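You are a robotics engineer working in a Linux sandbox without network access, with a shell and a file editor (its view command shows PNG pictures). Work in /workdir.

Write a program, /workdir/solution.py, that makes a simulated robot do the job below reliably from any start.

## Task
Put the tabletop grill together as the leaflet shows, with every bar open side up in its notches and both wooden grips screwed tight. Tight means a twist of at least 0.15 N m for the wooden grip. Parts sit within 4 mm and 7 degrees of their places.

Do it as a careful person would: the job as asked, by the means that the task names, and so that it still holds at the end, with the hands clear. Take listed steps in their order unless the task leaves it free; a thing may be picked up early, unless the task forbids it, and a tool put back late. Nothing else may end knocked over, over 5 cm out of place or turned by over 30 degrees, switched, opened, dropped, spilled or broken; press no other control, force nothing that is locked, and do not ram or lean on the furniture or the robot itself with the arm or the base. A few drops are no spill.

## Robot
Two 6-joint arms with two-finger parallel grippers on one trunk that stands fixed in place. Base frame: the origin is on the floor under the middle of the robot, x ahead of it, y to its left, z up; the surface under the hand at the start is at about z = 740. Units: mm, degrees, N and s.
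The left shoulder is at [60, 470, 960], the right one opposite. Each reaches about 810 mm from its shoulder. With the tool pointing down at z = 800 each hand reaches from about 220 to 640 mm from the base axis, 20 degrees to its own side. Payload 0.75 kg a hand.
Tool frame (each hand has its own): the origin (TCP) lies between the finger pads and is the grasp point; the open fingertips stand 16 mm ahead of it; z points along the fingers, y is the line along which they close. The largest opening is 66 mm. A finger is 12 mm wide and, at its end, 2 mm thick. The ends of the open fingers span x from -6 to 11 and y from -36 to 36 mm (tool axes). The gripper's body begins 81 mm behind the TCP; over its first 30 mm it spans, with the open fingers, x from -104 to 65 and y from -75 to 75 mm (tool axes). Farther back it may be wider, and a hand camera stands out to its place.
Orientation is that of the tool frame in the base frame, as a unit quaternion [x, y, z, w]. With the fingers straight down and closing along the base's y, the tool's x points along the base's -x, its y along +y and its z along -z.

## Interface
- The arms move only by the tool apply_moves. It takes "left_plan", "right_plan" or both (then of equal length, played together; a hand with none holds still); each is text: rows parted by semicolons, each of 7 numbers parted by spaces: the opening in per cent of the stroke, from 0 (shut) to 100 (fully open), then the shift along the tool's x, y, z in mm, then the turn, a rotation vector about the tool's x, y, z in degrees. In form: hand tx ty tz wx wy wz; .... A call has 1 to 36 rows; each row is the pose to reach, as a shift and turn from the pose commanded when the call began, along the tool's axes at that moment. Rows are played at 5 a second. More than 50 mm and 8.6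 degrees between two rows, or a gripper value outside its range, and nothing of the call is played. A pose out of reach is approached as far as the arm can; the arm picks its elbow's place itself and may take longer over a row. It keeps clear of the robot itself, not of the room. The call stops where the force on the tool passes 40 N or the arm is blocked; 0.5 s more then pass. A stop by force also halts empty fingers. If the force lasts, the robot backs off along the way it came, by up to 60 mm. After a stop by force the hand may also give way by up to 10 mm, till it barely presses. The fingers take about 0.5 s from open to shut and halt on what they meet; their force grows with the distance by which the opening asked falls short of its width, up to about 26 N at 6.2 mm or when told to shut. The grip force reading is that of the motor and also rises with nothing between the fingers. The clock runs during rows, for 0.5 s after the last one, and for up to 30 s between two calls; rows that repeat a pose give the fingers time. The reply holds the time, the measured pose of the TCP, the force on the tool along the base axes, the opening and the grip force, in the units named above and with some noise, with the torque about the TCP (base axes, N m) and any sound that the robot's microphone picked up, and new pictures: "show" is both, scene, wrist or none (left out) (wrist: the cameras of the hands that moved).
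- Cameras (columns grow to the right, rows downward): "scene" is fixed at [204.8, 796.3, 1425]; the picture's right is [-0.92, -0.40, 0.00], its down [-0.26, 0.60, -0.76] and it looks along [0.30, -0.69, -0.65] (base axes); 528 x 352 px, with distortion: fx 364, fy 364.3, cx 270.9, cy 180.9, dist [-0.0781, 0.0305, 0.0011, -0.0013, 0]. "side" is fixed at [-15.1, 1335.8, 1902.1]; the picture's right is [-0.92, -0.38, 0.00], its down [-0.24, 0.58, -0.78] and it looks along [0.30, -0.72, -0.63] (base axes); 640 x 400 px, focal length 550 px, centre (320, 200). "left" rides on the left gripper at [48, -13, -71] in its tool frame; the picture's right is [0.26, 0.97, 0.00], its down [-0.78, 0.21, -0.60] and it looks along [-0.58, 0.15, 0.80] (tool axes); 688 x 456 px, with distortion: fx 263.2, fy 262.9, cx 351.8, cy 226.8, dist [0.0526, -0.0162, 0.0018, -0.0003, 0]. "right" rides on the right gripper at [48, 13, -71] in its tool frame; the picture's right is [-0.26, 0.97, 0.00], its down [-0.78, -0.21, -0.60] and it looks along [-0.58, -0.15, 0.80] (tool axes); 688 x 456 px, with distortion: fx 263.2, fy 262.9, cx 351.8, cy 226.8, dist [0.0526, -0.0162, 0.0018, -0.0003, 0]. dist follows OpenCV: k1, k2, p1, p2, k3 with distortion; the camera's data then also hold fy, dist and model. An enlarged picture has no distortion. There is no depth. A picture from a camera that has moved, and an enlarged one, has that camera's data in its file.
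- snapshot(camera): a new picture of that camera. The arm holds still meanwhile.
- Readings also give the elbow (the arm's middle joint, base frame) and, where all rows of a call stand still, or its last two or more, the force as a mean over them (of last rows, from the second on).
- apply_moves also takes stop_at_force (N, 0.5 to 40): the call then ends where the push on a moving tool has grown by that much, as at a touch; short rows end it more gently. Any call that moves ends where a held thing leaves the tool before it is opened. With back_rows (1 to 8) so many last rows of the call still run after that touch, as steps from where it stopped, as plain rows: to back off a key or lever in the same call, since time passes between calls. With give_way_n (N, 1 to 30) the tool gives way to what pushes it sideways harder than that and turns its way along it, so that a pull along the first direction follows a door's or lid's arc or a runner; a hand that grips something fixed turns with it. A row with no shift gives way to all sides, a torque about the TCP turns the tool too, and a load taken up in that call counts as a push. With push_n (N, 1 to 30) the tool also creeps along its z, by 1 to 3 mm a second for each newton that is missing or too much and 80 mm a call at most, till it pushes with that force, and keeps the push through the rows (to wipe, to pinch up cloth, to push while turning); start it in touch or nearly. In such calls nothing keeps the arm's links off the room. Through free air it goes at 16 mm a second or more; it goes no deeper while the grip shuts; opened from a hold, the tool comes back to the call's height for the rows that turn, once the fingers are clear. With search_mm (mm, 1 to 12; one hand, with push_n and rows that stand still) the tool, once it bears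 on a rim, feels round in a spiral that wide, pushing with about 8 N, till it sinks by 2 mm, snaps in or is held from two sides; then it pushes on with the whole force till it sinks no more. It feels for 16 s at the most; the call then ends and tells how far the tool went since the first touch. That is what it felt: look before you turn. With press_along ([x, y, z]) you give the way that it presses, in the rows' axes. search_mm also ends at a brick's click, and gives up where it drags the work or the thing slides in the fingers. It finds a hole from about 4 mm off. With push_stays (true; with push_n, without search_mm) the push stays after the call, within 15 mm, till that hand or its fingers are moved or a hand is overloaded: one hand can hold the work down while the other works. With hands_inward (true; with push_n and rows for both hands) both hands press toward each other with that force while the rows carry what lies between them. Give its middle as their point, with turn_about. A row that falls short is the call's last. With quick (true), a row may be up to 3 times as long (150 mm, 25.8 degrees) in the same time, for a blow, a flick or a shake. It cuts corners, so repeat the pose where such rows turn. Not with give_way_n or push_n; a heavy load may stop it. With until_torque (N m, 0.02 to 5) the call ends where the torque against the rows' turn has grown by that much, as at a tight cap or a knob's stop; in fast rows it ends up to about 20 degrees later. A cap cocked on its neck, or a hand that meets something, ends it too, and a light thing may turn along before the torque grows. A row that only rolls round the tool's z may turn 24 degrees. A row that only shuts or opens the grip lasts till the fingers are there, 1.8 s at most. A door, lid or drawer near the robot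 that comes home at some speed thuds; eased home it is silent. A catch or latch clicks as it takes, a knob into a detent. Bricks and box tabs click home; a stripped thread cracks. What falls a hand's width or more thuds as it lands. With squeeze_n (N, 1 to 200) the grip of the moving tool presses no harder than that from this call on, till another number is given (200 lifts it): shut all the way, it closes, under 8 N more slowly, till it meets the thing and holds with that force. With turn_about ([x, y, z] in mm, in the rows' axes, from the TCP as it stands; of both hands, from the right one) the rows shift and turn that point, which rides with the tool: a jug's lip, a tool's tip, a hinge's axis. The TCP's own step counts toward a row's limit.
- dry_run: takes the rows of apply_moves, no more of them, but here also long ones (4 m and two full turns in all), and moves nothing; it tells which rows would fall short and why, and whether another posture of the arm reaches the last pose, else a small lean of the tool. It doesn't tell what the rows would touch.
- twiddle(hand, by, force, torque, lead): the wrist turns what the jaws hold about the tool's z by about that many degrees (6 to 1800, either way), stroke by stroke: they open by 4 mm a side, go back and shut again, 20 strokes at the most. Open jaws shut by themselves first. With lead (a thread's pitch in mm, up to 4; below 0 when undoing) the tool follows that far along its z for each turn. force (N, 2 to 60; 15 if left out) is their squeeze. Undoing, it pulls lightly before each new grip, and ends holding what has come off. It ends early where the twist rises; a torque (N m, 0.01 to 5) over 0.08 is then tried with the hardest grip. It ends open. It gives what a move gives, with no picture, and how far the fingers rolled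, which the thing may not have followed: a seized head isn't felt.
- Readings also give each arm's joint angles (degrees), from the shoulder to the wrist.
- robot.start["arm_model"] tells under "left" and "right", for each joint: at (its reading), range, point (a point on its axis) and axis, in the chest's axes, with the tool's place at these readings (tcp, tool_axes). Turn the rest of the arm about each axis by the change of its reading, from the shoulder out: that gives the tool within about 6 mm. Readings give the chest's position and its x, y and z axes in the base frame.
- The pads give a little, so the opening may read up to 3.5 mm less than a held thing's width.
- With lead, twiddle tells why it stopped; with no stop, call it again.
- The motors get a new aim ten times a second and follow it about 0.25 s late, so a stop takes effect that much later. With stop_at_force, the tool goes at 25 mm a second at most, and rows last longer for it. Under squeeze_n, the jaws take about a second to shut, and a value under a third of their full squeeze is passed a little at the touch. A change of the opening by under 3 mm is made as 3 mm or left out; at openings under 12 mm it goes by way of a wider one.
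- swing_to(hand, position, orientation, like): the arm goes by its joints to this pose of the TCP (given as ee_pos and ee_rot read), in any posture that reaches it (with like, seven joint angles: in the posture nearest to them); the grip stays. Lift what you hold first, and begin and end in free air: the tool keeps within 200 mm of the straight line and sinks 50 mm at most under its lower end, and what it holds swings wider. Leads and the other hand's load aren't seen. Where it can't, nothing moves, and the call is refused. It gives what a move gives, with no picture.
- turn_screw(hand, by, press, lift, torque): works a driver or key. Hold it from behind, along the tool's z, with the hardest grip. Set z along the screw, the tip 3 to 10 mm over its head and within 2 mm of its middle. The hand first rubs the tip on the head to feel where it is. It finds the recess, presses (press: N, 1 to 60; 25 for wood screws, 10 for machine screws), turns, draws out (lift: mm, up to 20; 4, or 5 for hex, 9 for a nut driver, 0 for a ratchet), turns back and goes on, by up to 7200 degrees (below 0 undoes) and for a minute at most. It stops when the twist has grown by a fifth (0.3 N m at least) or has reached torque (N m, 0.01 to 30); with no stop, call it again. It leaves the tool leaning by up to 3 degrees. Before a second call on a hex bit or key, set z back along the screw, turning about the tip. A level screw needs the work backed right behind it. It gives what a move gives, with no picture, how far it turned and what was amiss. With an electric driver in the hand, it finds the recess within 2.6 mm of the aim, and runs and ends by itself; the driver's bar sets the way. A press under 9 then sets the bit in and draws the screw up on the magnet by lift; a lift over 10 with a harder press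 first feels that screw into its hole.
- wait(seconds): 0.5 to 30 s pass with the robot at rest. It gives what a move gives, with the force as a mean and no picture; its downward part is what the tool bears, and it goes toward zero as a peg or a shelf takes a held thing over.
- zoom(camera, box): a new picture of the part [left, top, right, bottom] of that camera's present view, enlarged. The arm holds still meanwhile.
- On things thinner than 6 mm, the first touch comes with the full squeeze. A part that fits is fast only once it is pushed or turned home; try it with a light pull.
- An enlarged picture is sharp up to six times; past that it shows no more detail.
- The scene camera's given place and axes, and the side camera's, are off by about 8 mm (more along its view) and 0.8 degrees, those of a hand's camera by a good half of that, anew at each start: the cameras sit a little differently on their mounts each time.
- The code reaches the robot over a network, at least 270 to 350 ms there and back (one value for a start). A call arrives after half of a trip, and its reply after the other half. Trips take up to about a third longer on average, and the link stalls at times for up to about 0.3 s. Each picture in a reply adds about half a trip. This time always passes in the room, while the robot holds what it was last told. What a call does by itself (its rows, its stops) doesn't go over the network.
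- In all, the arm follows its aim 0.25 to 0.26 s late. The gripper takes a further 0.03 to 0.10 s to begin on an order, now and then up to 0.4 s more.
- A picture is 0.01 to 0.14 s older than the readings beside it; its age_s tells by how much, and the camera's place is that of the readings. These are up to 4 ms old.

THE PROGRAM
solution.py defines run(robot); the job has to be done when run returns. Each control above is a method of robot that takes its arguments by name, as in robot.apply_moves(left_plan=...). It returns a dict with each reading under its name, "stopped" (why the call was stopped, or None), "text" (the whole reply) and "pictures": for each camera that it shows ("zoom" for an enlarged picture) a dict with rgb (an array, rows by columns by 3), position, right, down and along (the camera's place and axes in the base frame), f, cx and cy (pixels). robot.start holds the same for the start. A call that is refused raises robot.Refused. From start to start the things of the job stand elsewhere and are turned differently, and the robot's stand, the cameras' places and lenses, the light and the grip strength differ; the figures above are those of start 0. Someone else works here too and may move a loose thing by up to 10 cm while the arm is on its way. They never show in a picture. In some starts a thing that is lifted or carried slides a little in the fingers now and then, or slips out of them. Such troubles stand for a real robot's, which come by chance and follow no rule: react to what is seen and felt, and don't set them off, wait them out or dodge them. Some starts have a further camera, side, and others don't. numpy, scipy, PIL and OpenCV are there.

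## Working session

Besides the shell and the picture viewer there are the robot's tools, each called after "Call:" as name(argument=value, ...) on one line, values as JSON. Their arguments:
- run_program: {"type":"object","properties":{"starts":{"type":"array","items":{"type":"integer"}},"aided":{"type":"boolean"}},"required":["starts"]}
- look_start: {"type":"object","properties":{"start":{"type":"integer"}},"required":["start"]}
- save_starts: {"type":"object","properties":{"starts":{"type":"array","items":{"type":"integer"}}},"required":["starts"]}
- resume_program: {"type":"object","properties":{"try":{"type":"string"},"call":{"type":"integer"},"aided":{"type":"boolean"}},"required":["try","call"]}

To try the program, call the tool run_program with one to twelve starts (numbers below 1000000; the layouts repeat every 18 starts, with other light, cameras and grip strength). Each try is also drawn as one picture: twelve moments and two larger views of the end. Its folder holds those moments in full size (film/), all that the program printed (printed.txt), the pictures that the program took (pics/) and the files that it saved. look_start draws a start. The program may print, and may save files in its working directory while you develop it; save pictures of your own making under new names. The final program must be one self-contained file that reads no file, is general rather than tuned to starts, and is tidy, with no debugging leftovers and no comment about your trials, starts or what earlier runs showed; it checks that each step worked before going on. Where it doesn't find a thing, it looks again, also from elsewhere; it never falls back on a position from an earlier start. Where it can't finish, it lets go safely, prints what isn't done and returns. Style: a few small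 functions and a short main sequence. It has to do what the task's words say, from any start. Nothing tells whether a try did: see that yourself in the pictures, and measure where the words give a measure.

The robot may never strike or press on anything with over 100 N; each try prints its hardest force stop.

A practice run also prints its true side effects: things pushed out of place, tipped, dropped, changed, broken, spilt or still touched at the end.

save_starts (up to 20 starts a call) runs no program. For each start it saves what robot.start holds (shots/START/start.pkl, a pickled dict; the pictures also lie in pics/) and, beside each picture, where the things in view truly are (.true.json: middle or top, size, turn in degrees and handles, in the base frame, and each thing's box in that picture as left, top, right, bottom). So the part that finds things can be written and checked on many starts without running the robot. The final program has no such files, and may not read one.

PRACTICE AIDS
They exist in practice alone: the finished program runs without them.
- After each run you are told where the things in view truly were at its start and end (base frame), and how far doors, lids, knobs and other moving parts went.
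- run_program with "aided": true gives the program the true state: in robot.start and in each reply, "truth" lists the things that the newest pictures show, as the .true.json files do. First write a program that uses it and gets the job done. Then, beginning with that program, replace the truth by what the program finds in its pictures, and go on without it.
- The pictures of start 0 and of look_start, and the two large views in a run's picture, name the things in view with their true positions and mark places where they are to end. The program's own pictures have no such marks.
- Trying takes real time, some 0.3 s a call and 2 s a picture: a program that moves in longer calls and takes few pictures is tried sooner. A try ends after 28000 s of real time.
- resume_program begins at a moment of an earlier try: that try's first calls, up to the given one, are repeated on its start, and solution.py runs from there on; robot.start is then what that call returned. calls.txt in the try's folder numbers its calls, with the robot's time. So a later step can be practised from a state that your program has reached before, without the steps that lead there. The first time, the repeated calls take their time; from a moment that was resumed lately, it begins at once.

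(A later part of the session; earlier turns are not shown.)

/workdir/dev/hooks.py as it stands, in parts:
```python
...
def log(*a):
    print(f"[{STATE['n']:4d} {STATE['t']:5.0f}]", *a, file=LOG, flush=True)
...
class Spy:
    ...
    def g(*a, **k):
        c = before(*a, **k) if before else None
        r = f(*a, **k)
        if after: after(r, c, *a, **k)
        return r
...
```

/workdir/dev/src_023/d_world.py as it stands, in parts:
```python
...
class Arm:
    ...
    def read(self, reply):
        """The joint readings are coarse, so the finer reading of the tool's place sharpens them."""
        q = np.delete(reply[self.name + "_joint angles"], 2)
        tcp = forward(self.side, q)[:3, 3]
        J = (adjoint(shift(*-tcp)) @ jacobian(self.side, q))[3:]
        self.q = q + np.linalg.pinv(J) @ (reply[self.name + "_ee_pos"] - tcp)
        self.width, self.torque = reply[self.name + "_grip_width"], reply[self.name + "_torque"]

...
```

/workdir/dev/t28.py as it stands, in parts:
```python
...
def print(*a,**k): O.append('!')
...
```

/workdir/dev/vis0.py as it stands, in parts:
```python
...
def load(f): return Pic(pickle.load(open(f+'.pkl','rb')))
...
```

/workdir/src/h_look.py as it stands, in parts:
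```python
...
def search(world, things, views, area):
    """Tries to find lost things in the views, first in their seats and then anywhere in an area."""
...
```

```bash
cd /workdir && grep -h " trim " runs/023*/log.txt runs/025*/log.txt | cut -c14-120; cat > dev/t53.py <<'EOF'
import re,glob,numpy as np
for d in sorted(glob.glob('/workdir/runs/02[3-9]_start*')):
    o=[]
    for side in('left','right'):
        e=[float(m[1]) for l in open(d+'/log.txt') for m in [re.search(r'nudge '+side+r' .* max (\S+)',l)] if m]
        o.append(f"{side} n{len(e)} med {np.median(e):.1f} p90 {np.percentile(e,90):.1f}" if e else '')
    print(d.split('/')[-1],*o)
EOF
python3 dev/t53.py; grep "move left" runs/025_start87/log.txt | awk '{print}' | cut -c1-130 | sed -n '1,60p'
```

```text
left trim [0.07 0.05 0.22 0.08 0.12 0.13] [ 0.01  0.03  0.17 -0.07 -0.14 -0.06]
right trim [ 0.04  0.18  0.24 -0.04  0.07  0.17] [-0.11  0.22 -0.2   0.14  0.33 -0.22]
left trim [-0.08 -0.03  0.03  0.01  0.12  0.11] [-0.11  0.62  0.16 -0.05 -0.21 -0.21]
right trim [ 0.1   0.25  0.05 -0.02  0.03  0.18] [-0.04  0.03  0.06 -0.13 -0.16 -0.11]
left trim [ 0.06  0.15  0.09 -0.13  0.06  0.15] [ 0.06  0.2  -0.01  0.02 -0.03 -0.14]
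right trim [ 0.02  0.13  0.12 -0.12  0.01  0.08] [-0.11  0.05  0.12 -0.14 -0.15 -0.2 ]
left trim [-0.01  0.02  0.13 -0.01  0.06  0.04] [ 0.05  0.06  0.23 -0.05 -0.21  0.02]
right trim [ 0.06  0.17  0.09  0.04  0.14 -0.06] [-0.1   0.06 -0.01 -0.03 -0.04 -0.13]
left trim [0.01 0.06 0.11 0.07 0.06 0.01] [-0.07  0.14  0.09 -0.07 -0.09 -0.12]
right trim [-0.12  0.23  0.04 -0.03  0.05 -0.05] [-0.17  0.08  0.11  0.26 -0.09 -0.39]
left trim [-0.01  0.08 -0.1   0.11  0.18 -0.13] [-0.06  0.16 -0.07 -0.11 -0.1  -0.04]
right trim [0.09 0.13 0.04 0.24 0.07 0.11] [-0.01 -0.05  0.02 -0.16 -0.01  0.01]
left trim [ 0.07  0.08  0.12  0.01 -0.05  0.17] [ 0.12  0.5  -0.33 -0.08  0.1   0.15]
right trim [-0.02  0.06  0.12 -0.03  0.06  0.1 ] [ 0.11  0.14  0.35 -0.14 -0.18  0.12]
left trim [-0.06 -0.03 -0.02  0.12  0.02  0.05] [ 0.03  0.27 -0.1  -0.03 -0.05  0.09]
right trim [0.01 0.1  0.02 0.02 0.05 0.09] [ 0.01  0.12  0.27 -0.1  -0.2   0.06]
left trim [ 0.08 -0.16  0.16 -0.08  0.05  0.01] [-0.03 -0.04  0.21  0.01 -0.14  0.06]
right trim [ 0.1   0.18  0.06  0.3  -0.01 -0.22] [-0.1   0.5  -0.06  0.72  0.01 -0.62]
left trim [0.   0.13 0.14 0.07 0.03 0.1 ] [ 0.01  0.01  0.19  0.02 -0.08 -0.03]
right trim [0.   0.02 0.25 0.03 0.15 0.08] [-0.09  0.27 -0.13 -0.05  0.    0.04]
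left trim [-0.    0.03 -0.09  0.2   0.14  0.16] [ 0.17  0.01  0.03 -0.18  0.01  0.19]
right trim [0.06 0.08 0.03 0.1  0.12 0.12] [ 0.02  0.11  0.08 -0.07 -0.1   0.04]
left trim [ 0.02  0.07  0.02 -0.01  0.15 -0.02] [ 0.08  0.07  0.03 -0.12 -0.1   0.05]
right trim [ 0.    0.07  0.04 -0.03 -0.    0.04] [ 0.08  0.09  0.08 -0.09  0.03  0.01]
left trim [-0.1   0.09  0.09  0.09  0.1   0.04] [-0.06 -0.04  0.07  0.01 -0.12 -0.17]
right trim [ 0.09  0.05 -0.03  0.07  0.01 -0.01] [ 0.03  0.05  0.16 -0.1  -0.07 -0.01]
left trim [ 0.01  0.    0.12 -0.02 -0.05 -0.05] [ 0.03  0.12 -0.13 -0.05 -0.1   0.01]
right trim [-0.15  0.1   0.01 -0.02  0.03  0.22] [-0.12 -0.03  0.18 -0.07 -0.04 -0.14]
left trim [0.08 0.14 0.21 0.06 0.01 0.23] [ 0.14  0.2  -0.04 -0.09 -0.09  0.2 ]
right trim [0.06 0.17 0.02 0.17 0.08 0.09] [-0.   -0.02  0.02 -0.21 -0.01 -0.13]
left trim [ 0.18  0.29 -0.03  0.14 -0.24  0.19] [ 0.14  0.23 -0.16 -0.03  0.24  0.06]
right trim [ 0.03 -0.04 -0.   -0.02  0.15  0.17] [-0.19  0.36 -0.19 -0.1   0.02 -0.12]
023_start54 left n345 med 1.7 p90 3.3 right n106 med 1.3 p90 3.0
023_start57 left n183 med 1.5 p90 3.4 right n151 med 1.7 p90 2.9
023_start60 left n140 med 1.1 p90 2.2 right n190 med 1.4 p90 2.4
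023_start63 left n122 med 1.3 p90 2.4 right n131 med 1.2 p90 2.7
023_start64 left n142 med 1.3 p90 2.9 right n145 med 1.5 p90 2.8
023_start68 left n139 med 1.4 p90 2.6 right n228 med 1.4 p90 2.9
023_start69 left n111 med 1.7 p90 3.4 right n184 med 1.4 p90 3.0
023_start71 left n170 med 1.2 p90 2.3 right n103 med 1.2 p90 2.9
025_start72 left n524 med 1.5 p90 3.0 right n141 med 1.5 p90 6.8
025_start73 left n164 med 1.5 p90 3.1 right n169 med 1.2 p90 2.6
025_start75 left n100 med 1.4 p90 4.1 right n92 med 1.5 p90 2.9
025_start77 left n143 med 1.2 p90 2.7 right n117 med 1.2 p90 2.4
025_start81 left n147 med 1.2 p90 2.2 right n131 med 1.3 p90 2.4
025_start82 left n185 med 1.4 p90 2.8 right n137 med 1.5 p90 2.6
025_start85 left n126 med 1.4 p90 2.8 right n213 med 1.4 p90 2.8
025_start87 left n196 med 2.2 p90 4.8 right n150 med 1.4 p90 2.5
[   3     7]     move left 10 err [ 0.77  1.35 -2.43] 0.30 dq [-0.34 -0.19  0.73  0.37 -0.56 -0.39] F [-6.9, 10.4, -5.8] w 66.0
[   6    13]     move left 10 err [ 1.77 -1.61 -0.59] 0.34 dq [ 0.17  0.31 -0.42  0.03 -0.1   0.44] F [-16.6, 1.8, -6.9] w 66.0
[   9    18]     move left 7 err [-0.52 -1.46 -0.17] 0.44 dq [ 0.3   0.   -0.04 -0.35 -0.1   0.  ] F [-9.1, 4.8, -2.1] w 66.0
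[  12    25]     move left 7 err [-0.29 -0.29  1.62] 0.50 dq [-0.   -0.41  0.22  0.26 -0.29 -0.08] F [-5.6, 9.3, 0.1] w 66.0
[  59   188]     move left 8 err [-1.05 -2.4  -2.01] 0.59 dq [ 0.17  0.29 -0.1   0.4   0.26  0.07] F [13.8, -7.0, 4.8] w 66.0
[  62   195]     move left 8 err [-1.19  0.33 -2.52] 0.36 dq [ 0.03 -0.43  1.17 -0.24 -0.95 -0.29] F [-15.5, -4.7, -2.9] w 66.0
[  65   202]     move left 8 err [-1.58 -1.07 -7.41] 1.07 dq [ 0.1   0.88 -0.21  0.33  0.41 -0.03] F [-10.3, 6.3, -0.4] w 66.0
[ 105   300]     move left 8 err [ 1.93  1.03 -1.61] 0.33 dq [-0.16  0.31 -0.24 -0.3  -0.04 -0.23] F [11.3, -5.1, -1.4] w 66.0
[ 134   365]     move left 11 err [ 1.1   0.84 -1.49] 0.10 dq [-0.2   0.05  0.19  0.51 -0.11 -0.64] F [-3.8, 12.4, 0.7] w 66.0
[ 137   371]     move left 5 err [ 2.19  0.47 -1.5 ] 0.39 dq [-0.14  0.21 -0.02 -0.5   0.18  0.51] F [0.3, -1.5, 4.1] w 66.0
[ 141   384]     move left 15 err [ 1.29  1.91 -0.26] 0.45 dq [-0.19 -0.22  0.37 -0.11  0.03 -0.59] F [-17.6, 15.8, -1.5] w 66.0
[ 167   427]     move left 15 err [-0.17  0.52  0.03] 0.46 dq [ 0.11  0.2  -0.22 -0.29  0.39  0.1 ] F [9.8, -2.9, 4.8] w 66.0
[ 197   492]     move left 12 err [-0.42  2.26 -3.98] 0.49 dq [-0.15  0.13  0.58 -0.06 -0.41 -0.37] F [2.0, -0.8, 5.0] w 66.0
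[ 216   521]     move left 6 err [ 1.51 -0.36  1.06] 0.37 dq [-0.01  0.06 -0.33 -0.09 -0.1   0.05] F [-16.3, 8.4, -4.2] w 66.0
[ 238   564]     move left 4 err [-1.3   0.75  1.21] 0.34 dq [ 0.03 -0.33  0.22 -0.26  0.09 -0.05] F [13.3, -6.4, -4.0] w 66.0
[ 265   601]     move left 7 err [ 0.49 -1.42  6.69] 0.71 dq [ 0.12  0.33 -1.77 -0.09  0.71  0.38] F [-2.8, 2.7, -7.6] w 66.0
[ 296   659]     move left 5 err [ 1.62 -3.51 -6.67] 1.13 dq [ 0.13  1.34 -1.04  0.34 -0.05  1.04] F [-8.0, 3.5, -1.2] w 66.0
[ 324   695]     move left 4 err [ 1.53 -2.18 -5.57] 0.95 dq [ 0.13  1.54 -1.76 -0.17  1.02  0.62] F [15.2, -12.1, 5.8] w 66.0
[ 339   726]     move left 11 err [ 0.23 -2.41 -3.28] 1.01 dq [ 0.89  0.5   0.13 -0.61  0.12  1.4 ] F [9.8, -2.3, 5.7] w 66.0
[ 343   738]     move left 11 err [ 0.46 -2.84 -5.55] 1.12 dq [ 0.05  1.1  -0.71  0.51  0.52  0.2 ] F [2.1, -1.2, 5.7] w 66.0
[ 369   777]     move left 11 err [ 1.63 -4.52 -2.17] 0.38 dq [ 1.02  0.52 -0.05 -0.28 -0.25  1.3 ] F [1.7, -1.6, -6.3] w 66.0
[ 375   793]     move left 22 err [-1.06 -3.4  -1.1 ] 1.43 dq [-0.21  0.95 -2.29  1.13  0.6  -1.2 ] F [-0.2, -4.1, 4.3] w 66.0
[ 397   829]     move left 11 err [2.12 0.47 2.66] 0.34 dq [-0.14  0.56 -1.55  0.01  0.69  0.35] F [14.6, -8.2, 3.2] w 66.0
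[ 403   852]     move left 11 err [ 0.21 -0.72 -0.71] 0.29 dq [ 0.25  0.17 -0.11 -0.78  0.11  0.9 ] F [12.0, -2.2, -4.7] w 66.0
[ 406   856]     move left 5 err [ 0.79  2.85 -1.09] 0.90 dq [-0.14  0.29 -0.28 -1.17  0.26  1.64] F [-6.6, 0.5, 4.0] w 24.6
[ 420   874]     move left 6 err [-1.74 -1.92  0.23] 0.59 dq [ 0.44 -0.2   0.33 -1.06  0.1   0.88] F [11.1, -0.2, -6.6] w 24.6
[ 421   876]     move left 3 err [-1.09 -2.5   0.37] 0.44 dq [ 0.48 -0.16  0.21 -0.74  0.05  0.7 ] F [11.2, -1.5, -5.2] w 66.0
[ 422   879]     move left 7 err [-0.83 -3.49 -2.47] 0.80 dq [ 0.92  0.15  0.25 -1.01  0.19  1.83] F [1.1, 0.1, -6.5] w 66.0
[ 425   888]     move left 7 err [-2.17 -3.94 -1.45] 1.03 dq [ 0.24  0.03 -0.18  1.    0.08 -0.66] F [-12.1, 7.7, 0.0] w 66.0
[ 428   896]     move left 8 err [-1.9   1.75 -0.94] 0.82 dq [-0.16 -0.67  1.36 -0.2  -0.87  0.52] F [-16.5, -4.0, -2.8] w 66.0
[ 431   923]     move left 9 err [ 0.9  -4.3  -3.73] 0.52 dq [ 0.25  1.72 -2.63  0.56  1.01  0.18] F [-22.5, 8.8, 1.3] w 66.0
[ 434   943]     move left 7 err [ 0.78 -1.21  0.61] 0.55 dq [ 0.35  0.22 -0.55 -0.56  0.73  1.11] F [10.6, -4.5, -3.3] w 66.0
[ 437   947]     move left 5 err [ 0.49  0.48 -2.58] 0.66 dq [-0.03  0.45  0.03 -0.58 -0.52  1.19] F [-8.4, 1.0, 4.0] w 24.3
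[ 448   963]     move left 6 err [-2.06 -1.83 -1.65] 0.52 dq [ 0.32  0.16  0.05  0.07  0.22 -0.04] F [10.6, -3.2, -4.3] w 8.1
[ 449   965]     move left 4 err [-1.81 -2.6  -2.21] 0.37 dq [ 0.45  0.24  0.09 -0.05  0.02  0.3 ] F [0.7, 0.1, -7.4] w 66.0
[ 451   969]     move left 5 err [-2.57 -0.47  2.19] 0.67 dq [ 0.43 -0.94  0.45 -0.16 -0.09  0.24] F [8.7, -4.3, 1.9] w 66.0
[ 454   989]     move left 6 err [0.7  0.94 0.51] 0.53 dq [-0.52 -0.27  0.27 -0.11 -0.81 -0.35] F [1.4, -0.9, 4.3] w 66.0
[ 457   994]     move left 5 err [2.79 2.99 1.83] 0.69 dq [-0.91 -0.38  0.02  0.57 -0.61 -0.76] F [-6.9, 4.2, 4.4] w 23.7
[ 467  1011]     move left 18 err [ -5.45   1.28 -13.38] 1.66 dq [ 0.24  0.32  1.53  0.48 -0.6  -0.27] F [6.8, -15.0, 1.1] w 15.0
[ 482  1033]     move left 6 err [ 0.3  -1.79  6.66] 0.57 dq [ 0.02 -0.14 -0.93  0.2   0.51 -0.17] F [9.9, -23.6, -0.9] w 24.0
[ 483  1035]     move left 3 err [-0.69 -0.8   7.68] 0.75 dq [ 0.07 -0.73  0.    0.07 -0.01  0.03] F [8.4, -22.1, -0.4] w 66.0
[ 488  1056]     move left 14 err [4.11 2.17 2.92] 0.82 dq [-0.38 -0.1  -0.58 -0.08 -0.08 -0.11] F [3.8, -1.6, 3.6] w 66.0
[ 491  1060]     move left 5 err [ 1.03 -2.37  7.79] 1.08 dq [ 0.14 -1.13  0.37  0.19 -0.22 -0.26] F [18.4, -7.7, -5.0] w 24.3
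[ 505  1084]     move left 20 err [-0.98 -0.01  1.24] 0.52 dq [-0.05 -0.5   0.68  0.41 -0.47 -0.31] F [0.5, -3.8, 3.2] w 15.0
[ 522  1108]     move left 6 err [ 1.01 -1.14  7.83] 1.06 dq [-0.15 -0.76  0.02  0.37 -0.27 -0.03] F [9.9, -17.9, -2.0] w 24.0
[ 523  1109]     move left 3 err [ 0.67 -1.12  7.45] 1.27 dq [ 0.04 -0.9   0.46 -0.28 -0.75  0.39] F [9.0, -19.5, 0.1] w 66.0
[ 529  1133]     move left 11 err [ 1.69 -0.67  4.67] 1.11 dq [-0.07 -0.66 -0.1   0.15  0.02  0.59] F [8.7, -5.1, -3.5] w 66.0
[ 532  1138]     move left 6 err [1.05 1.3  2.61] 0.55 dq [-0.22 -0.47  0.15 -0.13 -0.05  0.29] F [-8.6, 3.3, 4.2] w 24.0
[ 545  1156]     move left 17 err [ 1.28 -0.78  3.01] 0.42 dq [-0.07 -0.1  -0.33  0.01 -0.01 -0.22] F [2.2, -2.8, 3.9] w 15.3
[ 563  1181]     move left 6 err [-0.6  -0.4   0.58] 0.48 dq [-0.09  0.1  -0.38  0.52  0.36 -0.3 ] F [-2.0, 0.2, -6.6] w 24.3
[ 564  1183]     move left 3 err [1.19 0.05 4.27] 0.63 dq [-0.18 -0.48  0.13  0.24 -0.27 -0.15] F [0.2, -0.4, -6.7] w 66.0
[ 569  1201]     move left 11 err [0.41 1.1  1.36] 0.51 dq [-0.36 -0.28  0.09  0.62 -0.09 -0.5 ] F [9.9, -4.3, -3.6] w 66.0
[ 572  1206]     move left 5 err [2.09 0.47 2.89] 0.50 dq [-0.12 -0.33 -0.17 -0.21  0.13  0.33] F [-9.1, 2.7, 4.4] w 24.3
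[ 585  1224]     move left 16 err [-1.2   0.33  1.99] 0.31 dq [ 0.05 -0.58  0.73  0.05 -0.34 -0.15] F [2.8, -3.1, 2.7] w 15.3
[ 603  1248]     move left 6 err [ 0.29 -0.97  4.09] 0.91 dq [-0.16 -0.57  0.3   0.6  -0.48 -0.17] F [4.0, -3.6, -4.6] w 24.3
[ 604  1250]     move left 3 err [-0.42  0.06  3.45] 0.58 dq [ 0.03 -0.71  0.71 -0.01 -0.56 -0.11] F [1.3, -1.1, -6.5] w 66.0
[ 609  1266]     move left 11 err [ 1.94 -1.22  4.48] 0.62 dq [-0.05 -0.4  -0.49  0.62  0.53 -0.17] F [10.9, -4.0, -3.0] w 66.0
[ 612  1271]     move left 6 err [1.07 1.04 0.82] 0.31 dq [-0.26 -0.11  0.03  0.28 -0.23 -0.38] F [-9.0, 3.0, 4.9] w 24.3
[ 619  1282]     move left 14 err [-1.9  -1.68  2.12] 0.55 dq [ 0.16 -0.07 -0.32  0.32  0.4  -0.5 ] F [1.0, -3.6, 4.3] w 15.3
[ 636  1305]     move left 6 err [-1.27 -1.66  1.06] 0.47 dq [ 0.07 -0.14  0.04  0.39 -0.16  0.02] F [11.6, -14.2, -1.3] w 24.3
```

```bash
cd /workdir && cat > dev/t54.py <<'EOF'
import pickle,glob,numpy as np
np.set_printoptions(precision=2,suppress=True,linewidth=200)
for d in sorted(glob.glob('/workdir/runs/02[3-9]_start*')):
    M=pickle.load(open(d+'/moves.pkl','rb'))
    for side in('left','right'):
        m=[x for x in M if x[0]==side]; P=[[] for _ in range(6)]; A=[[] for _ in range(6)]; S=[[] for _ in range(6)]
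        for a,b in zip(m,m[1:]):
            if b[7] and np.allclose(a[5],b[1],atol=.02):
                for j in range(6):
                    dq=b[5][j]-b[1][j]; want=b[2][-1][j]-b[1][j]; da=b[4][j]-a[4][j]
                    if a[3][j]*b[3][j]==-1 and dq*b[3][j]>0.08: P[j].append((da-dq)*b[3][j]/2); A[j].append((dq-want)*b[3][j])
                    if a[3][j]*b[3][j]==1 and abs(want)>.1: S[j].append((dq-want)*b[3][j])
        f=lambda L,g=np.median:np.array([g(p) if p else np.nan for p in L])
        print(d.split('/')[-1][4:],side[0],'play',f(P),'overshoot',f(A),'sd',f(A,lambda p:1.48*np.median(abs(p-np.median(p)))),'same',f(S))
EOF
python3 dev/t54.py
```

```text
start54 l play [0.14 1.2  0.37 0.21 0.2  0.11] overshoot [ 0.02 -0.13  0.24  0.18  0.28  0.07] sd [0.09 0.31 0.27 0.2  0.34 0.2 ] same [ 0.03 -0.04 -0.04  0.08  0.    0.09]
start54 r play [0.15 1.33 0.41 0.14 0.13 0.14] overshoot [ 0.07 -0.11  0.44  0.08  0.27  0.13] sd [0.08 0.29 0.26 0.17 0.4  0.2 ] same [ 0.   -0.05 -0.04  0.18  0.08 -0.01]
start57 l play [0.14 1.26 0.5  0.22 0.27 0.12] overshoot [ 0.09  0.02 -0.11  0.21 -0.04  0.14] sd [0.13 0.24 0.31 0.26 0.26 0.26] same [-0.04 -0.06  0.03  0.08  0.    0.02]
start57 r play [0.17 1.24 0.44 0.21 0.18 0.13] overshoot [ 0.09  0.16  0.15  0.22 -0.    0.14] sd [0.11 0.26 0.34 0.22 0.29 0.34] same [ 0.01 -0.09  0.01  0.07  0.11  0.13]
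start60 l play [0.12 1.15 0.38 0.14 0.22 0.12] overshoot [0.05 0.16 0.13 0.14 0.08 0.09] sd [0.07 0.25 0.38 0.2  0.32 0.18] same [ 0.05 -0.08 -0.03  0.26 -0.05  0.15]
start60 r play [0.12 1.27 0.32 0.13 0.17 0.16] overshoot [ 0.04 -0.05  0.18  0.19  0.14  0.16] sd [0.08 0.22 0.43 0.21 0.24 0.24] same [-0.02 -0.06 -0.01  0.05  0.05  0.1 ]
start63 l play [0.14 1.3  0.47 0.16 0.22 0.13] overshoot [-0.02  0.02  0.26  0.1   0.06  0.19] sd [0.1  0.51 0.27 0.19 0.19 0.27] same [ 0.   -0.04 -0.02  0.15 -0.04  0.12]
start63 r play [0.17 1.24 0.3  0.13 0.22 0.14] overshoot [0.05 0.   0.28 0.12 0.22 0.13] sd [0.1  0.06 0.34 0.21 0.35 0.22] same [ 0.02 -0.05 -0.02  0.05 -0.01  0.05]
start64 l play [0.12 1.19 0.32 0.12 0.22 0.08] overshoot [0.02 0.11 0.19 0.14 0.08 0.07] sd [0.08 0.19 0.24 0.18 0.32 0.24] same [ 0.   -0.02 -0.    0.06  0.03  0.01]
start64 r play [0.11 1.35 0.32 0.2  0.23 0.2 ] overshoot [ 0.02 -0.06  0.23  0.14  0.07  0.16] sd [0.12 0.18 0.28 0.23 0.21 0.22] same [-0.   -0.07 -0.01  0.03 -0.01  0.07]
start68 l play [0.15 1.24 0.23 0.16 0.21 0.12] overshoot [-0.   -0.01  0.18  0.18  0.19  0.01] sd [0.12 0.24 0.19 0.21 0.26 0.17] same [ 0.02 -0.06 -0.08  0.05 -0.06  0.14]
start68 r play [0.15 1.21 0.35 0.18 0.18 0.13] overshoot [0.06 0.13 0.2  0.19 0.28 0.06] sd [0.09 0.43 0.28 0.22 0.22 0.2 ] same [ 0.01 -0.06 -0.07  0.02 -0.06  0.07]
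start69 l play [0.13 1.32 0.42 0.16 0.17 0.16] overshoot [0.07 0.15 0.39 0.2  0.09 0.24] sd [0.09 0.19 0.28 0.19 0.29 0.32] same [ 0.05 -0.06 -0.06  0.17  0.04  0.14]
start69 r play [0.12 1.24 0.41 0.13 0.21 0.18] overshoot [0.03 0.07 0.27 0.09 0.06 0.15] sd [0.09 0.27 0.51 0.23 0.37 0.29] same [ 0.02 -0.07 -0.05  0.12  0.04  0.09]
start71 l play [0.11 1.18 0.29 0.18 0.18 0.11] overshoot [ 0.06 -0.03  0.06  0.08  0.04  0.06] sd [0.09 0.12 0.27 0.2  0.21 0.15] same [ 0.   -0.07 -0.06  0.08  0.    0.07]
start71 r play [0.16 1.13 0.33 0.2  0.2  0.16] overshoot [-0.01 -0.09 -0.01  0.11  0.14  0.15] sd [0.11 0.21 0.15 0.18 0.26 0.17] same [ 0.05 -0.03 -0.07  0.07 -0.01 -0.01]
start72 l play [0.18 1.25 0.41 0.15 0.13 0.12] overshoot [ 0.06 -0.04  0.1   0.05  0.09  0.03] sd [0.09 0.23 0.39 0.19 0.22 0.22] same [-0.08 -0.04 -0.01  0.04  0.03  0.03]
start72 r play [0.11 1.4  0.47 0.14 0.16 0.09] overshoot [ 0.05  0.07 -0.09  0.26  0.05  0.08] sd [0.07 0.39 0.3  0.24 0.24 0.19] same [-0.04 -0.07 -0.04  0.15  0.02  0.09]
start73 l play [0.12 1.26 0.43 0.16 0.19 0.14] overshoot [ 0.01 -0.16  0.16  0.14  0.04  0.07] sd [0.13 0.14 0.44 0.24 0.31 0.2 ] same [-0.03 -0.03 -0.02  0.11  0.02  0.09]
start73 r play [0.11 1.12 0.43 0.12 0.26 0.11] overshoot [0.05 0.09 0.33 0.06 0.19 0.08] sd [0.12 0.22 0.27 0.15 0.29 0.23] same [ 0.03 -0.03 -0.09  0.1  -0.    0.03]
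start75 l play [0.11 1.38 0.38 0.2  0.22 0.16] overshoot [ 0.03 -0.01  0.4   0.07 -0.02  0.09] sd [0.06 0.2  0.36 0.16 0.18 0.25] same [-0.03 -0.06 -0.01  0.03  0.02  0.11]
start75 r play [0.15 1.26 0.35 0.17 0.18 0.11] overshoot [0.07 0.21 0.44 0.26 0.25 0.18] sd [0.06 0.12 0.37 0.23 0.32 0.3 ] same [ 0.03 -0.09 -0.07  0.14  0.18  0.03]
start77 l play [0.15 1.06 0.38 0.19 0.26 0.14] overshoot [ 0.08 -0.02  0.1   0.16  0.03  0.07] sd [0.08 0.04 0.28 0.17 0.18 0.25] same [-0.01 -0.06 -0.02  0.07  0.    0.08]
start77 r play [0.12 1.16 0.34 0.19 0.2  0.1 ] overshoot [-0.02  0.1   0.24  0.06  0.1   0.05] sd [0.12 0.15 0.28 0.18 0.29 0.17] same [-0.02 -0.07  0.01  0.08  0.02  0.09]
start81 l play [0.11 1.34 0.5  0.18 0.21 0.08] overshoot [-0.06 -0.06  0.14  0.11  0.08  0.06] sd [0.14 0.16 0.26 0.25 0.24 0.21] same [ 0.02 -0.05 -0.05  0.05  0.01  0.05]
start81 r play [0.14 1.34 0.38 0.19 0.3  0.16] overshoot [ 0.02 -0.24  0.06  0.18  0.    0.19] sd [0.12 0.18 0.15 0.2  0.3  0.26] same [ 0.05 -0.07 -0.08  0.04  0.02  0.02]
start82 l play [0.14 1.08 0.36 0.11 0.21 0.12] overshoot [-0.02  0.29  0.07  0.13  0.13  0.09] sd [0.08 0.29 0.38 0.21 0.28 0.21] same [-0.   -0.05 -0.08  0.09  0.05  0.05]
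start82 r play [0.09 1.26 0.33 0.14 0.16 0.22] overshoot [0.07 0.08 0.12 0.12 0.1  0.14] sd [0.1  0.18 0.37 0.21 0.27 0.22] same [-0.   -0.06 -0.03  0.18  0.02  0.04]
start85 l play [0.19 1.16 0.48 0.17 0.17 0.21] overshoot [-0.02 -0.08  0.11  0.15  0.24  0.29] sd [0.1  0.1  0.41 0.14 0.23 0.34] same [ 0.05 -0.06 -0.03  0.03 -0.04  0.02]
start85 r play [0.15 1.1  0.36 0.2  0.16 0.13] overshoot [ 0.07  0.08 -0.12  0.19  0.06  0.12] sd [0.13 0.2  0.27 0.21 0.34 0.27] same [ 0.03 -0.07 -0.08  0.1   0.    0.05]
start87 l play [0.17 1.31 0.34 0.17 0.11 0.16] overshoot [0.22 0.19 0.26 0.24 0.06 0.19] sd [0.18 0.38 0.31 0.23 0.4  0.28] same [-0.01 -0.05 -0.05  0.05 -0.    0.06]
start87 r play [0.11 1.37 0.35 0.14 0.15 0.16] overshoot [ 0.07 -0.06  0.06  0.07  0.05  0.09] sd [0.1  0.17 0.26 0.17 0.36 0.26] same [-0.02 -0.05 -0.01  0.03 -0.03  0.18]
```

```bash
cd /workdir && python3 - <<'EOF'
import re,glob
for d in sorted(glob.glob('/workdir/runs/02[0-9]_start*/log.txt')):
    L=open(d).read().splitlines(); o=[]
    for i,l in enumerate(L):
        m=re.search(r'insert grip\d+ .*seat\d \[(.*)\]',l)
        if m and abs(float(m[1].split()[3]))<12 and abs(float(m[1].split()[4]))<12:
            j=next((k for k in range(i,len(L)) if 'inserted' in L[k] or 'TROUBLE' in L[k]),None)
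            if j is None: continue
            held=[re.search(r'held \S+ \[(.*?)\]',x)[1].split() for x in L[max(0,i-14):i] if ' held ' in x][-1]
            nv=[re.search(r'grip\d+(!?):(\d+)/([\d.]+)',x.split('see')[1][::-1].split(' ',1)[0][::-1]) for x in L[max(0,i-14):i] if ' see ' in x]
            o.append(f"{L[j].split('] ')[1].split()[1]}({sum('nudge' in x for x in L[i:j])};ry{float(held[1]):.0f} x{float(held[3]):.1f} z{float(held[5]):.1f})")
    print(d.split('/')[-2],*o)
EOF
```

```text
020_start38
020_start39 5.1(10;ry1 x-0.8 z-2.4)
020_start40 4.8(7;ry-1 x-0.5 z-1.8) 3.5(9;ry1 x-0.9 z1.5)
020_start41 2.4(7;ry-0 x1.5 z-0.7) 5.5(9;ry-0 x-0.1 z-1.9)
020_start42
020_start43 4.0(9;ry-0 x-0.9 z-1.7) 5.3(8;ry-1 x-0.6 z-0.3)
020_start44
020_start46 5.1(8;ry0 x-1.0 z-2.2) 3.1(9;ry2 x2.4 z4.0)
020_start49 5.4(10;ry-0 x-0.6 z-1.4) 8.4(12;ry-3 x-0.6 z-3.8)
020_start50
020_start51 4.9(12;ry1 x-0.3 z-3.0)
020_start53
023_start54 4.4(9;ry1 x0.2 z-1.2) 10.6(20;ry0 x-1.2 z-0.4) 7.1(11;ry0 x-0.3 z-4.8)
023_start57 5.7(9;ry-1 x1.5 z-1.7) 5.6(8;ry1 x-0.1 z2.4)
023_start60 5.3(7;ry-0 x1.1 z2.6) 3.6(13;ry-4 x-0.6 z-0.4)
023_start63 5.0(9;ry0 x1.7 z0.6) 5.5(9;ry0 x-0.9 z-2.0)
023_start64 6.1(8;ry-1 x-0.6 z-2.1) 4.6(9;ry-1 x1.9 z0.5)
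023_start68 4.3(10;ry-1 x-0.8 z0.0) 4.1(7;ry2 x-2.1 z-2.9)
023_start69 5.2(8;ry0 x0.7 z-1.9) 5.5(10;ry0 x-0.4 z-0.1)
023_start71 6.6(6;ry-1 x0.2 z-3.6) 4.9(7;ry-0 x0.1 z-0.7)
025_start72
025_start73 10.1(25;ry3 x-3.9 z-7.2) 8.7(7;ry7 x-1.1 z1.8) 2.4(8;ry2 x-2.0 z2.0)
025_start75
025_start77 5.2(12;ry-1 x0.7 z-1.7) 13.1(23;ry-1 x0.8 z-2.8) 2.9(10;ry4 x2.2 z-4.1)
025_start81 5.1(8;ry2 x4.4 z4.4) 4.3(7;ry0 x0.3 z-0.7)
025_start82 5.1(8;ry-0 x1.5 z-0.8) 8.9(8;ry0 x0.6 z-2.3)
025_start85 5.6(8;ry-1 x0.6 z-3.2) 3.7(10;ry0 x-0.6 z-2.6)
025_start87 7.5(12;ry0 x0.0 z-0.1) 5.3(19;ry-0 x0.3 z-1.0)
```

```bash
cd /workdir && cat > dev/t55.py <<'EOF'
import re,glob,numpy as np,sys
np.set_printoptions(precision=1,suppress=True,linewidth=220)
for d in sorted(glob.glob('/workdir/runs/'+sys.argv[1]+'_start*/log.txt')):
    L=open(d).read().splitlines(); R={'left':[],'right':[]}; cur=None
    for l in L:
        m=re.search(r'picked w \S+ \[(.*)\]',l)
        if m: cur=dict(p=np.array(m[1].split(),float),h=[],arm=None)
        m=re.search(r'see \d+ (\w+)',l)
        if m and cur and not cur['arm']: cur['arm']=m[1]
        m=re.search(r'held ([a-z]+)\d+ \[(.*?)\]',l)
        if m and cur: cur['h'].append(np.array(m[2].split(),float)); cur['k']=m[1]
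        if '] insert ' in l and cur and len(cur['h'])>1: R[cur['arm']].append(cur); cur=None
    u=np.array([0,0,0,-.58,0,.8]); v=np.array([0,0,0,.8,0,.58])
    for a in R:
        print(d.split('/')[-2][4:],a[0],' '.join(f"{c['k'][:3]}:{(c['h'][0]-c['p'])@u:+.1f}{(c['h'][-1]-c['h'][0])@u:+.1f}" for c in R[a]))
EOF
python3 dev/t55.py '02[35]'
```

```text
start54 l gri:+0.0+0.3 cup:-1.1+0.2 cup:-0.8+0.3 bar:+1.4-0.4 bar:+1.1-0.9 bar:-0.4-0.6 bar:+0.6+0.5 bar:-0.2-1.0 bar:-0.2-1.0 bar:+0.6-0.6 gri:+0.4+0.5
start54 r gri:+1.5-0.5 gri:+0.3-1.1 cup:-1.4+1.1 pan:-0.8-0.1 gut:+0.7-1.1 bea:+0.0-0.4 bea:+0.3+0.7 gri:-0.5-0.0
start57 l bar:+0.4-1.0 bar:-0.3-1.2 bar:+1.1-0.5 bar:-0.0-0.5 bar:+0.5-1.3 bar:+0.5-2.1 bar:+0.1-0.8 gri:-1.2+0.0 gri:-2.1-0.3
start57 r pan:-0.8+0.3 cup:-0.4+0.9 gut:-1.0+0.7 bea:+0.3-0.4 bea:+0.1+0.5 gri:-0.7-0.3 gri:+2.4-1.9 gri:-0.3-0.6 gri:-0.6+0.3
start60 l bea:-0.0+0.2 bar:+0.6-0.4 bar:+0.7-0.1 bar:+0.7-0.2 bar:-0.7-0.9 bar:-0.8-0.2 bar:-1.0-0.6 bar:+0.0-2.1 gri:-1.3+0.5
start60 r gri:-0.1-0.8 pan:-0.4+0.2 cup:-0.5-0.0 gut:-0.0-0.4 bea:-0.2-0.0 bea:+0.1+0.2 bar:+4.6-3.7 bar:+3.9-3.3 bar:+0.5+0.3 bar:-0.0+0.5 gri:+0.4+0.3
start63 l bar:+1.2+0.4 bar:+1.4-0.2 bar:+1.3-0.2 bar:-0.3-1.0 bar:-0.1-1.7 bar:-0.6-0.7 bar:+0.9+0.0 gri:-1.7+0.2
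start63 r gri:-0.4+1.3 pan:-0.6+0.5 cup:-0.7+0.6 gut:-0.7+0.3 bea:+0.1+0.6 bea:-0.1+0.2 bar:+2.6-2.6 bar:+1.9-3.0 gri:-0.6+0.2
start64 l gri:-0.0-0.0 bar:-0.6-0.6 bar:-0.1+0.3 bar:-1.0-2.3 bar:+0.8-0.2 bar:-1.1-1.8 bar:+0.6-0.9 gri:-1.7+0.4
start64 r gri:+0.5+0.5 gri:-1.2+0.5 pan:+4.3+3.2 cup:-1.4+1.3 gut:+0.0+3.8 bea:+0.0-0.1 bea:-0.4+0.1 gri:-0.3-0.6 gri:-0.7-0.4
start68 l cup:-1.0+0.9 gut:+0.1-0.3 bar:+0.0-0.7 bar:-0.2-0.3 bar:+0.3-0.7 bar:+0.4-0.6 bar:+0.5-0.3 bar:+0.6-1.0 bar:+0.2+0.5
start68 r gri:-0.1+0.3 cup:-0.6+0.5 pan:-0.5+0.1 gut:-0.0-1.0 bea:-0.6-0.1 bea:-0.7+0.3 bar:+0.5+0.1 bar:-2.6+2.7 bar:+0.7-1.7 bar:+1.1-0.6 bar:+0.9-0.7 gri:-0.6+0.4 gri:-0.5+0.2
start69 l bar:+1.2-0.7 bar:+0.4-1.6 bar:+0.9-1.6 bar:+0.7-0.8 bar:+1.0-1.2 bar:+0.9-0.5 gri:-0.8+0.0
start69 r gri:+0.9-1.6 gri:-1.1+1.0 pan:-0.8+0.3 cup:-0.3-0.1 gut:-0.8+0.4 bea:+0.2+0.4 bea:+0.1+0.1 bar:+0.1-0.2 bar:+0.3+0.2 bar:-1.4-1.2 gri:-0.3+0.7
start71 l gri:+0.6+0.4 gri:+1.5-0.9 cup:-1.1+0.6 bar:-0.0-0.6 bar:+0.6-0.5 bar:+0.9-0.4 bar:+0.2-0.2 bar:-0.5-0.9 bar:+0.2-0.8 bar:+0.4-1.2 gri:-0.3+0.3
start71 r gri:-0.3-0.7 gri:-1.3+0.6 cup:+2.1-0.9 pan:-1.0+0.2 gut:+0.0-0.7 bea:-0.1+0.2 bea:-0.0-0.3 gri:-0.8-1.4
start72 l gri:+0.3-1.6 bea:-0.0-0.4 bar:+1.3-0.6 bar:-0.3-0.8 bar:+0.9-0.3 bar:-0.8-1.4 bar:-2.2-2.0 bar:+0.4-0.7 bar:-0.1-1.4 bar:+0.1+0.6
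start72 r gri:+1.1+0.4 gri:+0.7-0.3 pan:-0.7+0.3 cup:-1.2+0.4 bea:-0.0+0.4 bea:+0.0+2.8
start73 l bar:+0.1+0.7 bar:+0.8+1.7 bar:+0.3+1.2 bar:-0.3-0.2 bar:-1.3+1.1 bar:-0.2-1.2 bar:-0.4-5.2 gri:-1.5-0.1 gri:-1.5+4.4
start73 r gri:-0.1-0.5 pan:-0.6+0.6 cup:-0.8+1.0 gut:-0.3-0.2 bea:-0.0-0.1 bea:+0.2-0.0 bar:+1.5-2.7 bar:+0.2-1.7 bar:+0.3-1.7 gri:+0.5+0.4
start75 l gri:+0.5+0.0 bar:-1.3-0.9
start75 r gri:+0.5-1.1 pan:-0.6+0.5 cup:-0.9+0.4 bar:-1.0-0.2
start77 l cup:-0.9+0.0 bar:+0.0-0.9 bar:+0.3-1.6 bar:+0.7-0.8 bar:+0.4-1.3 bar:+0.0-1.0 bar:+0.2-1.5 bar:+0.3-0.2 gri:-1.2-0.1
start77 r gri:-0.1+0.5 cup:-0.6+0.6 pan:-0.1-0.2 gut:-0.2-0.5 bea:+0.1-0.3 bea:+0.4+0.1 gri:-0.4-0.9
start81 l gri:-0.4-0.0 bar:-0.2-0.5 bar:+0.4-2.5 bar:+0.6-2.0 bar:+1.6-1.5 bar:+2.9-1.0 bar:+1.0-0.3 bar:+1.9-0.2 gri:-0.7+0.9
start81 r gri:-0.4-0.5 gri:+0.2-0.0 pan:+1.5+0.1 cup:-0.6+0.2 gut:+0.7+1.6 bea:-0.2+0.2 bea:-0.7+0.3 bar:+2.3-2.5 gri:-0.6+0.2
start82 l gri:+0.8-0.0 bea:-0.2+0.4 bar:+1.3-0.8 bar:+1.2-0.8 bar:+0.8-0.5 bar:+2.3+0.5 bar:+0.8-0.4 bar:+1.2+0.1 bar:+0.2+0.6 gri:-1.0+0.1
start82 r gri:+0.6-0.1 gri:+0.1+0.0 gri:-0.4+0.3 pan:-0.2+0.0 cup:-1.2+0.6 gut:-0.4-0.1 bea:-0.1+0.4 bea:-0.7-0.3 gri:-0.9-0.7
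start85 l bar:-0.5-1.2 bar:-1.0-1.9 bar:+0.9-0.0 bar:+0.9-0.6 bar:-0.4-1.9 bar:+0.1-1.7 bar:-0.1-1.6 gri:-0.9-0.8
start85 r gri:-0.3+0.7 gri:+0.6+0.2 gri:-1.3-0.1 pan:-0.0-0.2 cup:-0.5+0.3 gut:-0.5+0.4 bea:-0.2-0.4 bea:-0.2+0.1 bar:+0.8+0.3 bar:+0.9-0.5 bar:+0.4-1.4 bar:+0.8-2.7 gri:-0.7+0.7
start87 l bar:+2.0-1.1 bar:-0.7+0.3 bar:+1.3-1.0 bar:-0.2-1.1 bar:-0.3-0.8 bar:-0.0-0.5 bar:+0.4-0.2 gri:-1.2+0.7
start87 r gri:-0.3+1.2 gri:-0.5+1.6 pan:-0.1+0.7 cup:-0.3+0.4 gut:-0.3+2.0 bea:+0.2-0.2 bea:+0.1+0.0 gri:-0.8+0.0
```

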